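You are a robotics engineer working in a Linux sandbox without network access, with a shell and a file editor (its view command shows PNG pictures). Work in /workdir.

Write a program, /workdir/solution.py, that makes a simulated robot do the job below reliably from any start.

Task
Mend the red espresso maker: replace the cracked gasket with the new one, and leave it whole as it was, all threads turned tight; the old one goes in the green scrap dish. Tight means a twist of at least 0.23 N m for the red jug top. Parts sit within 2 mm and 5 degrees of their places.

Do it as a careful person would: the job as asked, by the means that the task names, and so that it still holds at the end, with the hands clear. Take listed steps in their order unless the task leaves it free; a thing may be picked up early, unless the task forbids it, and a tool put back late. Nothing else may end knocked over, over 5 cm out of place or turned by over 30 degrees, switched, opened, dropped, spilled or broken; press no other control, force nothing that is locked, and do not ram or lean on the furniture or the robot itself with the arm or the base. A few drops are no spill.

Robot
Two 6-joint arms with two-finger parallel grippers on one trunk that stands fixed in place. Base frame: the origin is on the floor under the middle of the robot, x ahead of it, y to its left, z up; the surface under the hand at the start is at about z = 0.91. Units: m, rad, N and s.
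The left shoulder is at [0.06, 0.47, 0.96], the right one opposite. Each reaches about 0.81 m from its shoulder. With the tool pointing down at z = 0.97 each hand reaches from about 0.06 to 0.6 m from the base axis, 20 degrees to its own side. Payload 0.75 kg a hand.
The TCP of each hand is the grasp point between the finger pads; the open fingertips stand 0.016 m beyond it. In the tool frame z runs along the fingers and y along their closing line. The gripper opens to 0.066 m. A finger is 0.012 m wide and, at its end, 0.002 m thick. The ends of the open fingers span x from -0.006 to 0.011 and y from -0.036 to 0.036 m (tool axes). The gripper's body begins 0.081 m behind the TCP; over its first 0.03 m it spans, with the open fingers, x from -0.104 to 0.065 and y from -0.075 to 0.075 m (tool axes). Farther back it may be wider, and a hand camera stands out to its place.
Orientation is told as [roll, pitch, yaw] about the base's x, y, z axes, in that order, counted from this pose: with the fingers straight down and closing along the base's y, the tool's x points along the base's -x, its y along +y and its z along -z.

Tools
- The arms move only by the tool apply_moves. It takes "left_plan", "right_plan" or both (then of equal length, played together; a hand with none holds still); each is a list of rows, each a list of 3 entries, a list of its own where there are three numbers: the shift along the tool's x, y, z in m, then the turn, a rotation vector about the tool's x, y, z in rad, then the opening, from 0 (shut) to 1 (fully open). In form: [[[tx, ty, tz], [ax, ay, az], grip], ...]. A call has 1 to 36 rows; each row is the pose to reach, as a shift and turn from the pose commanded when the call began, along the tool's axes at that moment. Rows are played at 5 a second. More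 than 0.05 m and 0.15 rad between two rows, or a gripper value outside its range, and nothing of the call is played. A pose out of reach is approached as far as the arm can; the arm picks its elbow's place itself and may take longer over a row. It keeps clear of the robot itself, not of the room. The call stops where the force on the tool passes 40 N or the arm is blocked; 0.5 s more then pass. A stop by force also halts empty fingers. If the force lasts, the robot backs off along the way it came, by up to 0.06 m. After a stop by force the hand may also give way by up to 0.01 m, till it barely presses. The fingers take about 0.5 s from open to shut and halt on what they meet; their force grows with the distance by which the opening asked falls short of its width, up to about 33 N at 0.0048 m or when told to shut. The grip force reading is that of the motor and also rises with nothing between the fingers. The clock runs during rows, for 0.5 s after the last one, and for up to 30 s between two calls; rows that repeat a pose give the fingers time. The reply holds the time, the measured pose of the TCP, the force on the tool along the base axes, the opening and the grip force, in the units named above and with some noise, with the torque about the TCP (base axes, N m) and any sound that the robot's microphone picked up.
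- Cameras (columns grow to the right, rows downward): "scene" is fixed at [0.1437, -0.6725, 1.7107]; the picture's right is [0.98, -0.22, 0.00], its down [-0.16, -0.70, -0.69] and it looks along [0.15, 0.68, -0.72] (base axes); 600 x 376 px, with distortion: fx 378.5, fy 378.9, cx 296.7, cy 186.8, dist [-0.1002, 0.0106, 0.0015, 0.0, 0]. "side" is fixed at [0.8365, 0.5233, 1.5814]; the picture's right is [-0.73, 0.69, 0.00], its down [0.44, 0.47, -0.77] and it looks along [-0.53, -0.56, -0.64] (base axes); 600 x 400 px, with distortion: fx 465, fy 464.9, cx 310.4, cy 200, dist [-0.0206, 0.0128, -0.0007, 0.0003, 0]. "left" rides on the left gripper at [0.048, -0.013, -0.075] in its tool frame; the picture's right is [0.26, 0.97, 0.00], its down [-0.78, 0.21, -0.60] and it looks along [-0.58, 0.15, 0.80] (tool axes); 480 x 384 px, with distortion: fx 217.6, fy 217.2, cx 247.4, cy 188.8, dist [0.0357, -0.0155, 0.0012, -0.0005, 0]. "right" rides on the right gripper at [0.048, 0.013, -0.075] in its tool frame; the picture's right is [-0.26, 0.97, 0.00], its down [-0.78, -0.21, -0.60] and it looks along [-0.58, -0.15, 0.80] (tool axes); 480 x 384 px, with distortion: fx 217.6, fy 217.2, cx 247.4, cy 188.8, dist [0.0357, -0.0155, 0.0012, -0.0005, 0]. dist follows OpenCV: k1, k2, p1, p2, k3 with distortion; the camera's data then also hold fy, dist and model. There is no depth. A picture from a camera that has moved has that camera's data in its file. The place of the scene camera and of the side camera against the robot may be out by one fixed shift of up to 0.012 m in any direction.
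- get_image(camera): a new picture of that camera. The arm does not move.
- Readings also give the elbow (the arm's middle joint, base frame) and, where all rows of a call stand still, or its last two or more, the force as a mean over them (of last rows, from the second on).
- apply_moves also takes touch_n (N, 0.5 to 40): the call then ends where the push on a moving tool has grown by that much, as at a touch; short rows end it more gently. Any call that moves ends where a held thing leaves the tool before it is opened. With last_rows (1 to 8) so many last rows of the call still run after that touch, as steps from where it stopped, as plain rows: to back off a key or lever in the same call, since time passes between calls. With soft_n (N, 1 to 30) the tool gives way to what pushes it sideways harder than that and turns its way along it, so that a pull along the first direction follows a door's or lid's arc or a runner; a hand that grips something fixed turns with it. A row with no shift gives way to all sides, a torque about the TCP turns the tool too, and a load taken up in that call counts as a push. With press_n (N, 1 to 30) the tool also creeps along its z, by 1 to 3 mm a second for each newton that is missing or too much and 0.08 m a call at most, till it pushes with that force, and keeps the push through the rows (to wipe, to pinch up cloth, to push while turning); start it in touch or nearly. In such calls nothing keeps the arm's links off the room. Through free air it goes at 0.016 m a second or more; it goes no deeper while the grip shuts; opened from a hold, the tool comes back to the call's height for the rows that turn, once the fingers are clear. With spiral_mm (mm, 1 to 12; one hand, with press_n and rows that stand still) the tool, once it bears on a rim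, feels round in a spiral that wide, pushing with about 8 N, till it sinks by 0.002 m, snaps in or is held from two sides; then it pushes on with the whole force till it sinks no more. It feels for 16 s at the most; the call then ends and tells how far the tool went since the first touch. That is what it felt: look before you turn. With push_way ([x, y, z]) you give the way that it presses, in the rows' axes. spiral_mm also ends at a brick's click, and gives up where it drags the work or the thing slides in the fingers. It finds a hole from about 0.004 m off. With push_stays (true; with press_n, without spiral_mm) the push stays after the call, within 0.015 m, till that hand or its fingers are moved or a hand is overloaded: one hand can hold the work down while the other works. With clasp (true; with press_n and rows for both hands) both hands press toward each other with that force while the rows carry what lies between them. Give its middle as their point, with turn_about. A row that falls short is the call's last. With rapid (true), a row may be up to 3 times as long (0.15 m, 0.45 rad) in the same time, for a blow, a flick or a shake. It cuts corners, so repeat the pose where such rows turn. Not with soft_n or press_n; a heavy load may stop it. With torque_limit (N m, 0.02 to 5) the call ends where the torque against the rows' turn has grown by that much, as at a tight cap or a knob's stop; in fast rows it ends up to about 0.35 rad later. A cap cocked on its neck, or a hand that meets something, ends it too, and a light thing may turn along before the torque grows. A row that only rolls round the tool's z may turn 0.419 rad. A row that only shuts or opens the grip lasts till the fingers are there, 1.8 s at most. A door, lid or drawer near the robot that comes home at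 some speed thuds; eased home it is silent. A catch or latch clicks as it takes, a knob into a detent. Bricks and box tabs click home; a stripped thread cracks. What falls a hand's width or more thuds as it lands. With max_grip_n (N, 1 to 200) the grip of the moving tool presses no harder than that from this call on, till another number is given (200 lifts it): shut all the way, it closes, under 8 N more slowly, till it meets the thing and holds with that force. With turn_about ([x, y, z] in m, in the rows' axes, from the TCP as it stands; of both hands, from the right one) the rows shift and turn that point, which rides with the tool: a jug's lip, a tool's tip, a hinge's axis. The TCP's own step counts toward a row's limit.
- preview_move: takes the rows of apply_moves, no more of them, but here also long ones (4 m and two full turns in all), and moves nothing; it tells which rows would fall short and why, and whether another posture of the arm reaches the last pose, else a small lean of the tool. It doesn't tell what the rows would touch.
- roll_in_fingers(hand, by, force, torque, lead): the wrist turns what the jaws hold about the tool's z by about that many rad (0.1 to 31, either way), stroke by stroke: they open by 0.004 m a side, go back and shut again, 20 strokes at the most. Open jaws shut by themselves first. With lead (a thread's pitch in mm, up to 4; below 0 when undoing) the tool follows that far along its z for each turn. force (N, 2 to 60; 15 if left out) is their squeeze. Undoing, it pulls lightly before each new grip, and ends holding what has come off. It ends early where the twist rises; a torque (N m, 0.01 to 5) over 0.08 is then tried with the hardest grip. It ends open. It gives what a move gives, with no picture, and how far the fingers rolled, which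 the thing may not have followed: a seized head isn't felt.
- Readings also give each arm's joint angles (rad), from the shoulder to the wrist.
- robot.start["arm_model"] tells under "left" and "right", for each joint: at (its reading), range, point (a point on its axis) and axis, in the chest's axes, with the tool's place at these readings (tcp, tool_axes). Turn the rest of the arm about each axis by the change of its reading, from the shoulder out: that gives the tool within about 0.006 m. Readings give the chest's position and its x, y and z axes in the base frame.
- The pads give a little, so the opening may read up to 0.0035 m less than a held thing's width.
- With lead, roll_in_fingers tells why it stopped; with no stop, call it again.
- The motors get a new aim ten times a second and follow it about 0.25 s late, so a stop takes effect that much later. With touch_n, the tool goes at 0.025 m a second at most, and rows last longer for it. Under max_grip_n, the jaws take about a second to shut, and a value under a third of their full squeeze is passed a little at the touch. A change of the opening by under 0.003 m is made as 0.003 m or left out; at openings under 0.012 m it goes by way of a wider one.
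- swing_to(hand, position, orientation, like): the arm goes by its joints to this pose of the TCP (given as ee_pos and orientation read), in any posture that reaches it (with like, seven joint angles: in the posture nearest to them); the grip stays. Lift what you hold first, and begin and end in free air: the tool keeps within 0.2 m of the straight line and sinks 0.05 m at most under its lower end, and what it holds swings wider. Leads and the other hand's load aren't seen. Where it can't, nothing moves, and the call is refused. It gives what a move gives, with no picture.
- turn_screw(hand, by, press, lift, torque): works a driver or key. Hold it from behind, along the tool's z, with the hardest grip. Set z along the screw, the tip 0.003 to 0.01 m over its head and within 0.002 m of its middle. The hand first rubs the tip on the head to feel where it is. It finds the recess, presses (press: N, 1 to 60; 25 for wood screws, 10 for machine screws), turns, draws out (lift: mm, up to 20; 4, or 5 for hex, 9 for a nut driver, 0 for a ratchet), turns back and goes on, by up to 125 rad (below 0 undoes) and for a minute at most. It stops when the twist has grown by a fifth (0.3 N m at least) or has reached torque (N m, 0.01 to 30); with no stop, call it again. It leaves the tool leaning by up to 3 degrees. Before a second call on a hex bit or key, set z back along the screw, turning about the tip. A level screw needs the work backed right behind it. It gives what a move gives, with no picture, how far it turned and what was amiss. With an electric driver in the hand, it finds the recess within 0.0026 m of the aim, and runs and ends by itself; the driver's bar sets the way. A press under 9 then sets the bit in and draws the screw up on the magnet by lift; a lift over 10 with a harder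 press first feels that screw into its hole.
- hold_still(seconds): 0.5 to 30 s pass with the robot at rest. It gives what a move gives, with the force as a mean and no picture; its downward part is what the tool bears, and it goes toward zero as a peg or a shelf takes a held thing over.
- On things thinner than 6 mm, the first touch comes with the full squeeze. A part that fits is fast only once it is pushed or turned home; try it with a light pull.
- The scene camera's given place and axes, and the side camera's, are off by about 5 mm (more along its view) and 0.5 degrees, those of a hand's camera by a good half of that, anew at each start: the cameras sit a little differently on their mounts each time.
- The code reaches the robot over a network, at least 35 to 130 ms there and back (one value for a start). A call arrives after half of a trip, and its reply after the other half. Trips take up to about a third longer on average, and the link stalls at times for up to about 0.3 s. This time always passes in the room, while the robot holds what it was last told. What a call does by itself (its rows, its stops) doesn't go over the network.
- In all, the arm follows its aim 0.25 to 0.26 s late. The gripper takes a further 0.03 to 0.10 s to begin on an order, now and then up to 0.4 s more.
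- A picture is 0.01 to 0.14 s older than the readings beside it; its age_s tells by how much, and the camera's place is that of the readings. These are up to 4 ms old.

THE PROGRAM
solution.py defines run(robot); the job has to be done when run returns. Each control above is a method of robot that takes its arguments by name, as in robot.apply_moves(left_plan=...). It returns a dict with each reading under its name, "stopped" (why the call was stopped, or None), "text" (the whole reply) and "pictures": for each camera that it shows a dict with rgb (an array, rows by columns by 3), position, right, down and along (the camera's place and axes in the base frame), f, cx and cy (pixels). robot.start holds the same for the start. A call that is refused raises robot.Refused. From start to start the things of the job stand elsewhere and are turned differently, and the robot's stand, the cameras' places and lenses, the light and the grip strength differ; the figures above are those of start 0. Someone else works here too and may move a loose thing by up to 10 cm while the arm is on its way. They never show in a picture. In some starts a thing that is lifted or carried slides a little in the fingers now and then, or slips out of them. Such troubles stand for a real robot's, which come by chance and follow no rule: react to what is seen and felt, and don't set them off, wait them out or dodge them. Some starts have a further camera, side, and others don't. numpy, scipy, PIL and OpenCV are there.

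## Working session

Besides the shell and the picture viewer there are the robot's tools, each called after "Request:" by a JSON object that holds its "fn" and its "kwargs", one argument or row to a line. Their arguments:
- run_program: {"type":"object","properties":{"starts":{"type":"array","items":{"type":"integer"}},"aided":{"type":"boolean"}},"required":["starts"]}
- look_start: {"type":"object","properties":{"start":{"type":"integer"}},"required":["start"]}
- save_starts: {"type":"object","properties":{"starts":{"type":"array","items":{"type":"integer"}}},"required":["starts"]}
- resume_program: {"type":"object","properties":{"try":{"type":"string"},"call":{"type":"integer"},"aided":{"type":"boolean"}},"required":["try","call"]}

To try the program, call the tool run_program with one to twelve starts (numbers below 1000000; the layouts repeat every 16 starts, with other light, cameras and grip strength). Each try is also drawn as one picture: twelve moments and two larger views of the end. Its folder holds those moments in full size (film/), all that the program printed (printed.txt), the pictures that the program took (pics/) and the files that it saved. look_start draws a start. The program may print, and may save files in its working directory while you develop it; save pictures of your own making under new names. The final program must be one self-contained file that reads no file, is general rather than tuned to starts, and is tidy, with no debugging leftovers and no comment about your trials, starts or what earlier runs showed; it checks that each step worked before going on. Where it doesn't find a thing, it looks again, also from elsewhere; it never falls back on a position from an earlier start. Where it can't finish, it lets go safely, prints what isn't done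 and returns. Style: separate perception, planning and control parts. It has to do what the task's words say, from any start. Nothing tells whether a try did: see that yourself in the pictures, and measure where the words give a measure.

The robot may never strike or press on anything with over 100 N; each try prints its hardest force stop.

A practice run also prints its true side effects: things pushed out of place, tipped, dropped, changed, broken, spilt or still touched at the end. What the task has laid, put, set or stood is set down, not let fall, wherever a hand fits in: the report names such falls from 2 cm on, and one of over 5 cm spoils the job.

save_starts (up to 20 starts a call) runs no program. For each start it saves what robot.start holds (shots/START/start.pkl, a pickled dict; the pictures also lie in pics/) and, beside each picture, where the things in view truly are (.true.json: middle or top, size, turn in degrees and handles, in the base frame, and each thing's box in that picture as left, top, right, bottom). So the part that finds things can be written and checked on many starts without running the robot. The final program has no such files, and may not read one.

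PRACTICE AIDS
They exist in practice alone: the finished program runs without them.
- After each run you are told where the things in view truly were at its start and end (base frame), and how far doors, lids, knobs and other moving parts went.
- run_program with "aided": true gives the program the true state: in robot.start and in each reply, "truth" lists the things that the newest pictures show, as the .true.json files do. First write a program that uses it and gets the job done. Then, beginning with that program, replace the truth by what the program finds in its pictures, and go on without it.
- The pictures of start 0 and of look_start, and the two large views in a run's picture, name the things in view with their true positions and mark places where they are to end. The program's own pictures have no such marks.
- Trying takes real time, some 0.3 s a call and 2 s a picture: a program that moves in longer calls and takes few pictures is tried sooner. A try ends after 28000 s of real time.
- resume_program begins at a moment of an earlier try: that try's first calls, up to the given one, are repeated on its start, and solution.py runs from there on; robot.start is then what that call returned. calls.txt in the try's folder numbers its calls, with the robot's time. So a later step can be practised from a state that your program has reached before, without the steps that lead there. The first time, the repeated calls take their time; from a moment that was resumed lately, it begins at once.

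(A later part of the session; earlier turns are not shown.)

```bash
cd /workdir; cat src/h_job.py
```

```text
# ----------------------------------------------------------------------------
# Control: the job
# ----------------------------------------------------------------------------

HOLD_SLACK = np.array([0.0007, 0.0007, 0.001, 0.015, 0.015, 0.02])
HOLD_WIDTHS = (0.0595, 0.0642)
CRANK_SLACK = np.array([0.0015, 0.001, 0.0015, 0.015, 0.015, 0.03])
TIGHT_TORQUE = 0.55
LOOSENING_TORQUE = 1.6
LONGEST_STROKE = 5.2
OVERTURN = 0.6
SNUG = math.radians(50)
FIRST_CRANK = math.radians(125)


class Job:
    def __init__(self, robot):
        self.link, self.world = Link(robot), World()
        self.hands = Hands(self.link, self.world)
        self.arms, self.planner = self.hands.arms, self.hands.planner
        self.setup = None

    def steps(self):
        return [("find the things", self.survey),
                ("take the jug off", self.take_jug_off),
                ("lay the filter plate aside", self.park_plate),
                ("put the cracked gasket in the dish", self.scrap_gasket),
                ("fit the new gasket", lambda: self.fit("new gasket")),
                ("put the filter plate back", lambda: self.fit("plate")),
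                ("put the jug back", self.fit_jug),
                ("screw the jug tight", self.tighten),
                ("stand the pot where it stood", self.restore)]

    # Finding the things

    def survey(self):
        world = self.world
        if not world.counter.views:
            self.map_counter()
        self.discover("jug")
        self.scale_map()
        for name in BLOCKS:
            self.discover(name)
        world.note("new gasket", lying("new gasket", world.places["box"].p, FLOORS["box"]))
        world.chart()

    def map_counter(self):
        counter = self.world.counter
        counter.add(View("scene", self.link.robot.start["pictures"]["scene"]))
        for arm in self.arms.values():
            views = []
            for pose in lookouts(arm.hand):
                arm.swing(arm.chain.posture(pose))
                views.append(arm.look())
                if views[-1].located:
                    counter.add(views[-1])
            arm.mount = fit_mount(arm.nominal_mount, views) or arm.mount
            for view in views:
                view.mount = arm.mount
        counter.adjust()
        self._relearn()

    def discover(self, name):
        """Finds a thing in the pictures so far, or else in more pictures from other places."""
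        further = [(hand, pose) for hand in HANDS for pose in lookouts(hand, FURTHER_LOOKOUTS)]
        while not self.world.discover(name):
            if not further:
                raise Trouble(f"the {name} is not to be found")
            hand, pose = further.pop(0)
            arm = self.hands.alone(hand)
            self.hands.travel(arm, arm.chain.leaned(pose))
            view = arm.look()
            if view.located:
                self.world.counter.add(view)

    def scale_map(self):
        """Takes the map's scale from the jug's known size in a close view."""
        world = self.world
        for roll in (0.0, 0.5, -0.5, 1.0):
            jug = world.jug_on(world.places["boiler"])
            arm = self.hands.alone(self.planner.nearest_hand(jug.p))
            self.hands.travel(arm, arm.chain.leaned(above(arm.chain, jug.p, 0.185, roll)))
            view = arm.look()
            seen, size, share = fit_edges(view, jug, [0.03, 0.03, 0, 0, 0, 0], jug_edges, (25, 15, 8, 4, 3), True)
            say("size", size, share)
            if view.located and share > 0.6 and apart(seen, jug) < 0.02:
                world.counter.add(view)
                world.counter.rescale(seen.p, 1 / size)
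                self._relearn()
                world.note("jug", handle_yaw(view, seen))
                return
            world.note("jug", find_jug(view, jug) or jug)
        raise Trouble("the red espresso maker can't be seen from near")

    def _relearn(self):
        for arm in self.arms.values():
            arm.forget()
            for view in self.world.counter.views:
                if view.camera == arm.hand:
                    arm.learn(view)

    # Two hands at the pot

    def arrange(self):
        """Stands the pot so that both hands can work at it."""
        world, boiler = self.world, self.world.places["boiler"]
        self.setup = setup = self.planner.setup()
        say("setup", setup.worker, setup.boiler, math.degrees(setup.way))
        if apart(boiler, setup.boiler) > 0.002 or abs(wrapped(boiler.yaw - setup.boiler.yaw)) > 0.02:
            self.hands.bring("jug", [world.jug_on(setup.boiler)], keep_turn=True)
        if apart(world.places["boiler"], setup.boiler) > 0.012:
            raise Setback("the pot does not stand where it was put")

    @contextmanager
    def boiler_held(self):
        """The helper grips the boiler's waist from the side, and presses it on the counter."""
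        world, arm, way = self.world, self.arms[self.setup.helper], self.setup.way
        self.hands.travel(arm, holder_pose(world.places["boiler"], way, WATCH_BACK), FULL_OPENING)
        reached = WATCH_BACK
        try:
            for back, ease in ((0.06, 4), (0.04, 2), (0.018, 1), (0.0, 1)):
                if not world.align(arm.look()):
                    raise Missing("jug")
                goal, reached = holder_pose(world.places["boiler"], way, back), back
                arm.move(goal, 0.003 + back / 5)
                arm.settle(goal, ease * HOLD_SLACK)
            world.touched()
            say("holder", arm.shut())
            if not HOLD_WIDTHS[0] < arm.opening < HOLD_WIDTHS[1]:
                raise Setback("the fingers did not close on the boiler's waist")
            arm.relax(rows=3, press=13)
            yield
        finally:
            arm.open()
            arm.follow([holder_pose(world.places["boiler"], way, back) for back in np.arange(reached, WATCH_BACK + 0.001, 0.008)])

    def crank(self, sense, span, limit):
        """Turns the held pot's jug with the worker's open hand, till the torque passes a limit. Gives the last torque."""
        world, hands, arm = self.world, self.hands, self.arms[self.setup.worker]
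        jug = world.places["jug"]
        span = min(span, HANDLE_SWEEP - sense * wrapped(jug.yaw - self.setup.way))
        span, spanner = best_spanner(arm.chain, jug, sense, span)
        hands.travel(arm, arm.chain.leaned(spanner.pose(jug, 0, SPANNER_SLACK, 0.05)), FULL_OPENING)
        angle, torque = 0.0, 0.0
        try:
            for up in (0.022, 0.0):
                jug = hands.confirm(arm, "jug")
                goal = spanner.pose(jug, 0, SPANNER_SLACK, up)
                arm.move(goal, 0.005 + up / 4)
                arm.settle(goal, CRANK_SLACK)
            arm.move(spanner.pose(jug), twist=0.04)
            while angle < span - 0.01 and torque < limit:
                step = (0.04 if torque > 0.25 else 0.1) if sense < 0 else (0.12 if angle < 0.4 else 0.3)
                step = min(step, span - angle)
                if arm.follow([spanner.pose(jug, angle + step * share) for share in (0.25, 0.5, 0.75, 1)]):
                    raise Setback("the hand was stopped at the jug's handle")
                angle, torque = angle + step, arm.wrist_torque
                say("crank", angle, torque, self.hands.other(arm).opening, truth("jug"), truth("boiler"))
        finally:
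            angle = max(0.0, angle + sense * wrapped(arm.pose.yaw - spanner.pose(jug, angle).yaw))
            world.turn_jug(sense * angle)
            up = max(0.0, arm.pose.height - spanner.pose(jug).height - 0.002)
            arm.move(spanner.pose(jug, angle, SPANNER_SLACK, up), twist=0.05)
            arm.move(arm.chain.leaned(arm.pose.shifted(UP * (0.04 - up))), 0.008)
        return torque

    def twirl(self, arm, angle):
        """Turns the jug by its knob in one stroke, and keeps hold of it."""
        jug = self.world.places["jug"]
        spin = bearing(jug.p - arm.chain.shoulder) - angle / 2 - jug.yaw
        self.hands.take(arm, "jug", Pose([0, 0, 0]).spun(spin) @ grip_on("jug", arm.hand, 0))
        before = arm.pose.height
        arm.screw(angle, SEATS["jug"] * angle / THREAD, 22 if angle > 0 else 14)
        say("twirl", angle, arm.wrist_torque, arm.pose.height - before)
        self.world.turn_jug(angle)

    def read_valve(self, arm):
        for pose in valve_lookouts(arm.chain, self.world.places["boiler"]):
            self.hands.travel(arm, pose)
            view = arm.look()
            if (self.world.twist is None or self.world.recheck("jug", view)) and self.world.read_valve(view):
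                say("valve", self.world.places["boiler"], self.world.twist and math.degrees(self.world.twist))
                return
        raise Trouble("the boiler's valve is not to be found")

    def loosen(self):
        self.arrange()
        with self.boiler_held():
            torque = self.crank(1, CRANK_SPAN, LOOSENING_TORQUE)
        if torque > LOOSENING_TORQUE:
            raise Setback("the jug does not come loose")

    def take_jug_off(self):
        """Screws the jug off by its knob, while the helper watches whether the boiler stays behind; then stands it aside."""
        world, hands = self.world, self.hands
        if world.twist is None:
            return
        if world.twist < SNUG:
            self.loosen()
        if apart(world.places["boiler"], self.setup.boiler) > 0.02:
            self.arrange()
        worker, helper = self.arms[self.setup.worker], self.arms[self.setup.helper]
        hands.travel(helper, holder_pose(world.places["boiler"], self.setup.way, WATCH_BACK))
        if THREAD + OVERTURN - world.twist > LONGEST_STROKE:
            self.twirl(worker, (THREAD + OVERTURN - world.twist) / 2)
            hands.let_go(worker, "jug")
        self.twirl(worker, max(OVERTURN, THREAD + OVERTURN - world.twist))
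        worker.relax()
        standing = worker.pose
        hands.held = hands.held._replace(grip=world.places["jug"].inverse() @ standing)
        worker.rise(0.019, 0.003)
        if not shows_old_gasket(helper.look(), world.places["boiler"]):
            worker.move(standing.shifted(UP * -0.002), 0.003)
            hands.let_go(worker, "jug")
            self.read_valve(worker)
            if world.twist < FIRST_CRANK - 0.3:
                self.loosen()
            raise Setback("the jug does not come off")
        world.opened()
        hands.retire(helper)
        hands.deliver(self.planner.jug_stand(hands.held))

    # The parts

    def park_plate(self):
        world = self.world
        if world.off_seat("plate") < 0.06:
            self.hands.bring("plate", self.planner.parking("plate", self.planner.nearest_hand(world.places["boiler"].p)))

    def scrap_gasket(self):
        world, name = self.world, "old gasket"
        if world.off_seat(name) < 0.005:
            self.hands.unseat(name)
        if not world.in_dish(name):
            self.hands.bring(name, [lying(name, world.places["dish"].p, FLOORS["dish"])], "dish")
        if not world.in_dish(name):
            raise Setback("the cracked gasket does not lie in the dish")

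    def fit(self, name):
        """Lays a flat part in its seat on the boiler."""
        world = self.world
        if world.off_seat(name) > 0.004:
            self.hands.bring(name, [world.seat(name)], "boiler")
        if world.off_seat(name) < 0.004 and (name == "plate" or not world.seated(name)):
            self.centre(name)
        if not world.seated(name):
            raise Setback(f"the {name} does not lie in its seat")

    def centre(self, name):
        """Lines a part up with the boiler's neck, by closing the fingers lightly on both, twice crosswise."""
        world, hands = self.world, self.hands
        arm = hands.alone(self.planner.nearest_hand(world.places["boiler"].p))
        for roll in (-math.pi / 4, math.pi / 4):
            hands.travel(arm, above(arm.chain, world.places["boiler"].p, 0.075, roll), FULL_OPENING)
            middle = (hands.confirm(arm, name).p + world.places["boiler"].p) / 2
            goal = above(arm.chain, middle, 0.0555, roll)
            arm.settle(goal.shifted(UP * 0.014), 3 * HOLD_SLACK)
            arm.move(goal, 0.004)
            arm.settle(goal, np.array([0.0015, 0.0007, 0.0012, 0.01, 0.02, 0.1]))
            say("centre", arm.shut(5))
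            arm.open()
            arm.rise(0.02)
        hands.confirm(arm, name)

    def fit_jug(self):
        world = self.world
        if world.twist is None:
            self.read_valve(self.hands.alone(self.planner.nearest_hand(world.places["boiler"].p)))
            self.hands.bring("jug", [world.seat("jug").spun(THREAD)], "boiler", keep_turn=True)

    def spin_down(self):
        """Screws the jug down by its knob, till it is snug or the boiler turns along."""
        world, hands = self.world, self.hands
        arm = hands.alone(self.planner.nearest_hand(world.places["jug"].p))
        for _ in range(3):
            before = world.twist
            strokes = math.ceil((before - SNUG) / LONGEST_STROKE) if before > FIRST_CRANK else 0
            for _ in range(strokes):
                self.twirl(arm, (SNUG - before) / strokes)
                hands.let_go(arm, "jug")
            self.read_valve(arm)
            if world.twist < FIRST_CRANK or abs(before - world.twist) < 0.5:
                return

    def tighten(self):
        self.spin_down()
        self.arrange()
        with self.boiler_held():
            torque = self.crank(-1, math.inf, TIGHT_TORQUE)
        if torque < TIGHT_TORQUE:
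            raise Setback("the jug does not get tight")
        height = self.hands.inspect(self.arms[self.setup.worker], "jug").height
        say("tight", torque, math.degrees(self.world.twist), height)
        if height > 0.003:
            raise Trouble("the jug jams high on its thread")

    def restore(self):
        world = self.world
        if apart(world.places["boiler"], world.home) > 0.02 or abs(wrapped(world.places["jug"].yaw - world.home.yaw)) > 0.25:
            self.hands.bring("jug", [world.home], keep_turn=True)

    # Going through the steps

    def persist(self, step):
        """Does a step, which takes up its work again wherever a setback has left it."""
        for attempts_left in reversed(range(6)):
            try:
                return step()
            except Setback as setback:
                say("SETBACK", setback)
                self.hands.set_down()
                if not attempts_left:
                    raise
                if isinstance(setback, Missing):
                    self.hands.search(setback.name)

    def withdraw(self):
        with suppress(Trouble):
            self.hands.set_down()
        for arm in sorted(self.arms.values(), key=lambda arm: -arm.pose.height):
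            with suppress(Trouble):
                self.hands.retire(arm)


def run(robot):
    job = Job(robot)
    steps = job.steps()
    try:
        while steps:
            job.persist(steps[0][1])
            del steps[0]
    except Trouble as trouble:
        print(f"Stopped, as {trouble}. Not done: {'; '.join(what for what, _ in steps)}.")
    finally:
        job.withdraw()
```

```bash
cd /workdir; cat src/f_arm.py src/g_hands.py
```

```text
# ----------------------------------------------------------------------------
# Control: one arm
# ----------------------------------------------------------------------------

class Link:
    """The robot, with its latest readings."""

    def __init__(self, robot):
        self.robot = robot
        self.readings = robot.start

    def call(self, name, **arguments):
        try:
            reply = getattr(self.robot, name)(**arguments)
        except self.robot.Refused as refusal:
            raise Setback(f"{name} was refused: {refusal}")
        if "left_ee_pos" in reply:
            self.readings = reply
        return reply

    def view(self, camera):
        return View(camera, self.call("get_image", camera=camera)["pictures"][camera])


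class Arm:
    """Moves a hand to true poses. The joints' zero errors are learned from located pictures, and the friction's
    dead band is made up for in the commands."""

    def __init__(self, link, hand, counter):
        self.link, self.hand, self.counter = link, hand, counter
        start = link.robot.start
        self.chain = Chain(start, hand)
        self.nominal_mount = self.chain.tool.inverse() @ View(hand, start["pictures"][hand]).told
        self.mount = self.nominal_mount
        self.forget()
        self.command = self.read_q()
        self.grip = min(1.0, self.opening / FULL_OPENING)
        self.stickiness = np.full((2, 6), 0.85)

    # What is known about the arm

    def reading(self, name):
        return self.link.readings[f"{self.hand}_{name}"]

    @property
    def opening(self):
        return float(self.reading("opening"))

    def read_q(self):
        """The joint angles, whose readings come in coarse steps, refined by the reading of the tool's pose."""
        q = np.array(self.reading("joint angles"))[JOINTS]
        pose, jacobian = self.chain.jacobian(q)
        miss = pose.step_to(Pose(self.reading("ee_pos"), tool_axes(*self.reading("orientation"))))
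        noise = np.diag(np.repeat([0.2, 2.5], 3) ** 2)
        return q + jacobian.T @ np.linalg.solve(jacobian @ jacobian.T + noise, miss)

    @property
    def wrist_torque(self):
        return float(STIFFNESS[5] * abs(self.read_q() - self.command)[5])

    @property
    def balls(self):
        return hand_balls(self.pose, self.opening)

    def forget(self):
        self.errors = np.zeros(9)
        self.doubt = np.diag(np.r_[0.02, 0.02, 0.03, 0.06, 0.04, 0.04, 0.008, 0.008, 0.004] ** 2)
        self.learned_at = None

    def pose_at(self, q):
        return self.chain.pose(q + self.errors[:6]).shifted(self.errors[6:])

    @property
    def pose(self):
        return self.pose_at(self.read_q())

    def q_for(self, goal, near=None):
        near = self.read_q() if near is None else near
        q, miss = self.chain.solve(goal.shifted(-self.errors[6:]), near + self.errors[:6])
        return q - self.errors[:6], miss

    def learn(self, view):
        """Kalman step on the joints' zero errors and the arm's place in the map."""
        if self.learned_at is not None:
            moved = np.minimum(np.abs(view.q - self.learned_at), 0.3) + 0.01
            self.doubt = self.doubt + np.diag(np.r_[moved * 0.02 ** 2, [moved.max() * 0.001 ** 2] * 3])
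        self.learned_at = view.q
        seen = view.pose @ self.mount.inverse()
        before = self.errors
        for _ in range(2):
            jacobian = np.c_[self.chain.jacobian(view.q + self.errors[:6])[1], np.eye(6)[:, :3]]
            miss = self.pose_at(view.q).step_to(seen) + jacobian @ (self.errors - before)
            noise = np.diag(np.repeat([0.0002, 0.001], 3) ** 2)
            gain = self.doubt @ jacobian.T @ np.linalg.inv(jacobian @ self.doubt @ jacobian.T + noise)
            self.errors = before + gain @ miss
        self.doubt = (np.eye(9) - gain @ jacobian) @ self.doubt

    def look(self):
        """A picture from this hand, located on the counter if that can be done."""
        view = self.link.view(self.hand)
        view.q, view.opening, view.mount = self.read_q(), self.opening, self.mount
        view.pose = self.pose @ self.mount
        if self.counter.locate(view, wide=self.learned_at is None):
            self.learn(view)
        return view

    # Moves

    def sag_and_band(self, q):
        lever = self.chain.load(q)
        sag = lever * [0, 0.07, 0.027, 0, 0, 0]
        band = np.array([0.003, 0.004, 0.004, 0.004, 0.005, 0.005]) + np.abs(lever) * [0, 0.055, 0.025, 0, 0, 0]
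        return sag, band

    def _rows(self, commands, grip):
        base = self.chain.pose(self.command).inverse()
        steps = [base @ self.chain.pose(q) for q in commands]
        return [[step.p.tolist(), turn_of(step.R).tolist(), float(grip)] for step in steps]

    def play(self, commands, grip=None, **options):
        """Sends joint commands as rows; tells why the call was stopped, if it was."""
        self.grip = self.grip if grip is None else grip
        for first in range(0, len(commands), 36):
            part = commands[first:first + 36]
            reply = self.link.call("apply_moves", **{f"{self.hand}_plan": self._rows(part, self.grip)}, **options)
            self.command = part[-1]
            if reply["stopped"]:
                self.command = self.read_q()
                with suppress(Setback):
                    self.swing(self.command)
                return reply["stopped"]
        return None

    def _spaced(self, commands, stride=0.04, twist=0.12):
        """The commands with more put between them where a row would be too long."""
        spaced, last = [], self.command
        for q in commands:
            step = self.chain.pose(last).step_to(self.chain.pose(q))
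            count = max(1, math.ceil(max(norm(step[:3]) / stride, norm(step[3:]) / twist, np.abs(q - last).max() / 0.3)))
            spaced += [last + (q - last) * k / count for k in range(1, count + 1)]
            last = q
        return spaced

    def _led(self, path):
        """Commands that bring the joints along a path in spite of sag and friction."""
        commands, at = [], self.read_q()
        for q in path:
            sag, band = self.sag_and_band(q)
            commands.append(q - sag + band * np.clip((q - at) / 0.003, -1, 1))
            at = np.where(np.abs(q - at) > 0.003, q, at)
        return commands

    def follow(self, poses, rest=1):
        """Goes through poses that lie close together, and stays some rows at the last one."""
        q, path = self.read_q(), []
        for pose in poses:
            q, miss = self.q_for(pose, q)
            if miss > 0.002:
                raise Setback(f"the {self.hand} arm does not reach")
            path.append(q)
        commands = self._spaced(self._led(path))
        return self.play(commands + commands[-1:] * rest)

    def move(self, goal, stride=0.015, twist=0.1):
        return self.follow(between(self.pose, goal, stride, twist))

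    def rise(self, height, stride=0.01):
        return self.move(self.pose.shifted(UP * height), stride)

    def screw(self, angle, rise, press):
        """Rolls the wrist about the vertical, while the tool presses down and rises with a thread."""
        first = self.read_q()
        last = self.q_for(self.pose.shifted(UP * rise))[0]
        last[5] += math.copysign(angle, angle * self.chain.jacobian(first)[1][5, 5])
        lead = self.chain.give(first, press) - self.sag_and_band(first)[0]
        return self.play(self._spaced([first + lead] * 2 + [last + lead] * 2))

    def swing(self, q):
        """Goes by the joints to these angles; this also fixes the commanded pose anew."""
        command = self._led([q])[0]
        pose = self.chain.pose(command)
        orientation = Rotation.from_matrix(pose.R @ TOOL_DOWN).as_euler("xyz")
        reply = self.link.call("swing_to", hand=self.hand, position=pose.p.tolist(), orientation=orientation.tolist(),
                               like=np.insert(command, 2, 0.0).tolist())
        self.command = self.read_q() if reply["stopped"] else command
        if reply["stopped"]:
            raise Setback(f"the {self.hand} arm was stopped")

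    def relax(self, grip=None, rows=1, press=0.0, **options):
        """Commands the place where the arm is, so that it neither creeps nor pushes, or only presses down."""
        q = self.read_q()
        command = q - self.sag_and_band(q)[0] + self.chain.give(q, press)
        return self.play(self._spaced([command]) + [command] * (rows - 1), grip, **options)

    def shut(self, force=200):
        self.play([self.command] * (3 if force > 30 else 6), 0.0, max_grip_n=force)
        return self.opening

    def open(self, width=FULL_OPENING):
        self.relax(width / FULL_OPENING, 4, max_grip_n=200)

    def miss(self, goal):
        """The step from the tool to a goal, along and about the goal's own axes."""
        return (self.pose.step_to(goal).reshape(2, 3) @ goal.R).ravel()

    def settle(self, goal, slack, tries=20):
        """Fine positioning in free air, till the miss is within the slack on each of the tool's axes."""
        for attempt in range(tries):
            q, miss = self.read_q(), self.miss(goal) / slack
            if np.abs(miss).max() < 1:
                if attempt:
                    return True
                self.relax()
                continue
            effect = np.kron(np.eye(2), goal.R.T) @ self.chain.jacobian(q + self.errors[:6])[1] / slack[:, None]
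            step = best_joint_step(effect, miss)
            way, driven = np.sign(step), np.flatnonzero(step)
            sag, band = self.sag_and_band(q)
            edges = (way > 0).astype(int), np.arange(6)
            rest = q + step - sag
            drive = self._spaced([rest + way * band * self.stickiness[edges]])
            if self.play(drive + drive[-1:] * 3 + [rest]):
                return False
            short = (q + step - self.read_q()) * way + 0.002 * (np.abs(self.read_q() - q) < 0.3 * np.abs(step))
            self.stickiness[edges] = np.clip(self.stickiness[edges] + 0.3 * np.isin(range(6), driven) * short / band, 0.4, 1.6)
        return False


# ----------------------------------------------------------------------------
# Control: fetching things and laying them down
# ----------------------------------------------------------------------------

PINCH_SLACK = np.array([0.002, 0.001, 0.00022, 0.03, 0.02, 0.06])
PINCH_WIDTHS = (0.0033, 0.005)
LIFT_STRIDE = 0.004


class Hands:
    """Both arms, moving things about."""

    def __init__(self, link, world):
        self.world = world
        self.arms = {hand: Arm(link, hand, world.counter) for hand in HANDS}
        self.planner = Planner(world, {hand: arm.chain for hand, arm in self.arms.items()})
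        self.held = None  # The carry that is under way.
        self.pinch_depth = 0.0006

    def other(self, arm):
        return self.arms[HANDS[arm.hand == "left"]]

    # Empty hands

    def travel(self, arm, goal, opening=None):
        """Brings the empty hand through free air to a pose."""
        errors = arm.errors[:6]
        last = arm.chain.posture(goal.shifted(-arm.errors[6:]), FULL_REACH)
        if last is None:
            raise Setback(f"the {arm.hand} arm does not reach")
        for q in plan_route(arm.chain, arm.read_q() + errors, last, arm.opening, self.world.solids(), self.other(arm).balls):
            arm.swing(q - errors)
        if opening is not None and abs(arm.opening - opening) > 0.003:
            arm.open(opening)

    def retire(self, arm):
        rest = lookouts(arm.hand)[-1]
        if norm(arm.pose.p - rest.p) > 0.03:
            self.travel(arm, rest)

    def alone(self, hand):
        """The arm of a hand, with the other one out of its way."""
        self.retire(self.other(self.arms[hand]))
        return self.arms[hand]

    def search(self, name):
        """Looks from many places for a thing that is not where it was thought to be."""
        for hand, pose in self.planner.vantages(name):
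            with suppress(Setback):
                arm = self.alone(hand)
                self.travel(arm, pose, FULL_OPENING)
                if self.world.recheck(name, arm.look()):
                    return
        raise Trouble(f"the {name} is not to be found")

    def inspect(self, arm, name):
        """Looks at a thing, and gives its pose."""
        if not self.world.recheck(name, arm.look()):
            raise Missing(name)
        return as_it_lies(self.world.places[name])

    def confirm(self, arm, name):
        """Gives a thing's pose from a new look; a setback if it is not about as it was thought to be."""
        before = self.world.places[name]
        place = self.inspect(arm, name)
        step = before.step_to(place)
        if norm(step[:3]) > 0.015 or norm(step[3:5]) > 0.12 or abs(step[5]) > 0.35:
            raise Setback(f"the {name} has moved")
        return place

    # Gripping

    def approach(self, arm, name, grip):
        """Brings the open fingers to just over a thing, looking at it on the way in. Gives the tool's pose for the grip."""
        style = STYLES[name]
        self.travel(arm, (as_it_lies(self.world.places[name]) @ grip).shifted(UP * style.hover), style.opening)
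        near = (self.confirm(arm, name) @ grip).shifted(UP * style.near)
        arm.move(near)
        arm.settle(near, 3 * style.slack)
        return self.confirm(arm, name) @ grip

    def take(self, arm, name, grip):
        style = STYLES[name]
        arm.settle(self.approach(arm, name, grip), style.slack)
        self.world.touched()
        if not style.widths[0] < arm.shut(style.force) < style.widths[1]:
            self.let_go(arm, name)
            raise Setback(f"the fingers did not close rightly on the {name}")
        self.held = Carry(arm.hand, name, as_it_lies(self.world.places[name]).inverse() @ arm.pose, None)

    def let_go(self, arm, name):
        arm.open(STYLES[name].opening)
        self.held = None
        arm.move(arm.chain.leaned(arm.pose.shifted(UP * STYLES[name].hover), FULL_REACH - 0.004), 0.01)

    def unseat(self, name):
        """Frees a gasket from the funnel's lip, which leaves the fingers about a millimetre of its wall. They feel
        their way down to that, and lay the gasket askew on the lip, where it can be gripped well."""
        world, style = self.world, STYLES[name]
        hand, grip = self.planner.grip(name)
        arm = self.alone(hand)
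        self.approach(arm, name, grip)
        for _ in range(8):
            if world.off_seat(name) > 0.005:
                return
            ring = upright(*world.places[name].p[:2], SEATS[name], world.places[name].yaw)
            goal = (ring @ grip).shifted(UP * (style.depth - self.pinch_depth))
            arm.settle(goal, PINCH_SLACK, 30)
            h0 = arm.pose.outward(FINGERTIP)[2] - COUNTER
            width = arm.shut(style.force)
            say("pinch", self.pinch_depth, h0, arm.pose.outward(FINGERTIP)[2] - COUNTER, width, arm.reading("grasp_force"))
            self.pinch_depth += 0.0003 if width < 0.0046 else -0.0003
            if PINCH_WIDTHS[0] < width < PINCH_WIDTHS[1]:
                shift = world.seat(name).p - ring.p + 0.009 * unit((ring.p - goal.outward(FINGERTIP)) * [1, 1, 0])
                lifted = goal.shifted(UP * 0.0045)
                arm.follow(between(arm.pose, lifted, 0.0015, 0.1) + between(lifted, lifted.shifted(shift), 0.002, 0.1))
            arm.open(style.opening)
            arm.rise(0.008)
            self.inspect(arm, name)
        raise Setback(f"the {name} does not come off its seat")

    # Carrying

    def _load_pose(self, arm):
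        return arm.pose @ self.held.grip.inverse()

    def _guard(self, arm, stopped):
        """Checks that a move has left the thing in the fingers."""
        name = self.held.name
        if arm.opening < STYLES[name].widths[0] - 0.002:
            self.world.dropped(name, self._load_pose(arm))
            self.let_go(arm, name)
            raise Missing(name)
        if stopped:
            raise Setback(f"the arm was stopped with the {name}")

    def _regard(self, arm):
        """Looks how the thing sits in the fingers."""
        view = arm.look()
        self._guard(arm, None)
        seen = self.world.sight_held(self.held.name, view, self._load_pose(arm), arm.pose.outward(FINGERTIP))
        if seen is not None:
            self.held = self.held._replace(grip=seen.inverse() @ arm.pose)
        return view

    def _tool_for(self, arm, pose):
        """The tool's pose that puts the thing at a pose; if that is out of reach, the thing stays tilted as it is."""
        goal, load = pose @ self.held.grip, self._load_pose(arm)
        if arm.chain.posture(goal, FULL_REACH) is None:
            return arm.pose.shifted(pose.p - load.p + UP * 0.03 * math.sin(load.tilt))
        return goal

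    def _carry(self, arm, target):
        """Carries the thing to just above a target. Where it has to rise, it does so gently and straight up."""
        poses = [self._load_pose(arm)]
        path = self.planner.path(self.held._replace(target=target), levelled(poses[0]))
        if path is None:
            raise Setback(f"there is no way to carry the {self.held.name}")
        for pose in path:
            if pose.height > poses[-1].height + 0.002:
                poses += between(poses[-1], poses[-1].shifted(UP * (pose.height - poses[-1].height)), LIFT_STRIDE, 1)
            poses += between(poses[-1], pose, 0.02, 0.16)
        self._guard(arm, arm.follow([pose @ self.held.grip for pose in poses[1:]]))

    def _aim(self, arm, target, support):
        """The target, moved along with what the thing is to lie on."""
        if support is None or self.held.name == "jug":
            self._regard(arm)
            return target
        over, before = arm.pose, self.world.places[support]
        if self.held.name == "plate":
            self._guard(arm, arm.move(arm.chain.leaned(over.shifted(-0.035 * unit(over.R[:, 0] * [1, 1, 0])))))
        if not self.world.recheck(support, self._regard(arm)):
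            raise Missing(support)
        shift = self.world.places[support].p - before.p
        if norm(shift) > 0.02:
            raise Setback(f"the {support} has moved")
        if self.held.name == "plate":
            self._guard(arm, arm.move(over))
        return target.shifted(shift)

    def _lay(self, arm, target, exactly):
        """Lowers the thing to a target, and lets go."""
        name = self.held.name
        style = STYLES[name]
        near = target.shifted(UP * (style.seat_near if exactly else 0.008))
        self._guard(arm, arm.move(self._tool_for(arm, near)))
        arm.settle(self._tool_for(arm, near), 3 * style.slack)
        if exactly:
            self._regard(arm)
        if name != "jug":
            drop = style.drop if exactly else 0.002
            arm.settle(self._tool_for(arm, target.shifted(UP * drop)), SEAT_SLACK if exactly else 2 * style.slack)
        else:
            if exactly:
                arm.settle(self._tool_for(arm, near), SEAT_SLACK)
            self._stand(arm, target)
        self._guard(arm, None)
        self.let_go(arm, name)

    def _stand(self, arm, target):
        """Lowers the jug till it stands; a setback if it does so too early, or not at all."""
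        self._guard(arm, arm.move(self._tool_for(arm, target.shifted(UP * -0.004)), 0.003))
        self._regard(arm)
        height = self._load_pose(arm).height - target.height
        say("jug height", height)
        if not -0.0025 < height < 0.0035:
            raise Setback("the jug does not come to stand")

    def deliver(self, target, support=None):
        """Carries the thing that is in the hand to a target, and lays it down there. If that fails, it goes back."""
        arm, name, world = self.arms[self.held.hand], self.held.name, self.world
        origin = levelled(world.places[name])
        try:
            self._carry(arm, target)
            target = self._aim(arm, target, support)
            self._lay(arm, target, support == "boiler")
        except Setback:
            if self.held:
                self._carry(arm, origin)
                self._lay(arm, origin, False)
                world.put(name, origin)
            raise
        world.put(name, target)
        arm.open()
        self.inspect(arm, name)

    def bring(self, name, targets, support=None, keep_turn=False):
        """Brings a thing to one of the targets, the best first, by way of the other hand if need be."""
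        for _ in range(3):
            carry, last_leg = self.planner.leg(name, targets, keep_turn)
            say("carry", name, carry.hand, last_leg, carry.target)
            self.take(self.alone(carry.hand), name, carry.grip)
            self.deliver(carry.target, support if last_leg else None)
            if last_leg:
                return self.arms[carry.hand]
        raise Setback(f"the {name} does not get to its place")

    def set_down(self):
        """Lowers whatever is still in a hand till it rests on something, and lets go."""
        if self.held:
            arm, name = self.arms[self.held.hand], self.held.name
            load = self._load_pose(arm)
            for height in np.arange(load.height, lying(self.world.load(name)[-1], load.p).height - 0.005, -0.004):
                arm.move(levelled(load).shifted(UP * (height - load.height)) @ self.held.grip)
                if self._load_pose(arm).height > height + 0.005:
                    break
            self.world.put(name, self._load_pose(arm))
            self.let_go(arm, name)
```

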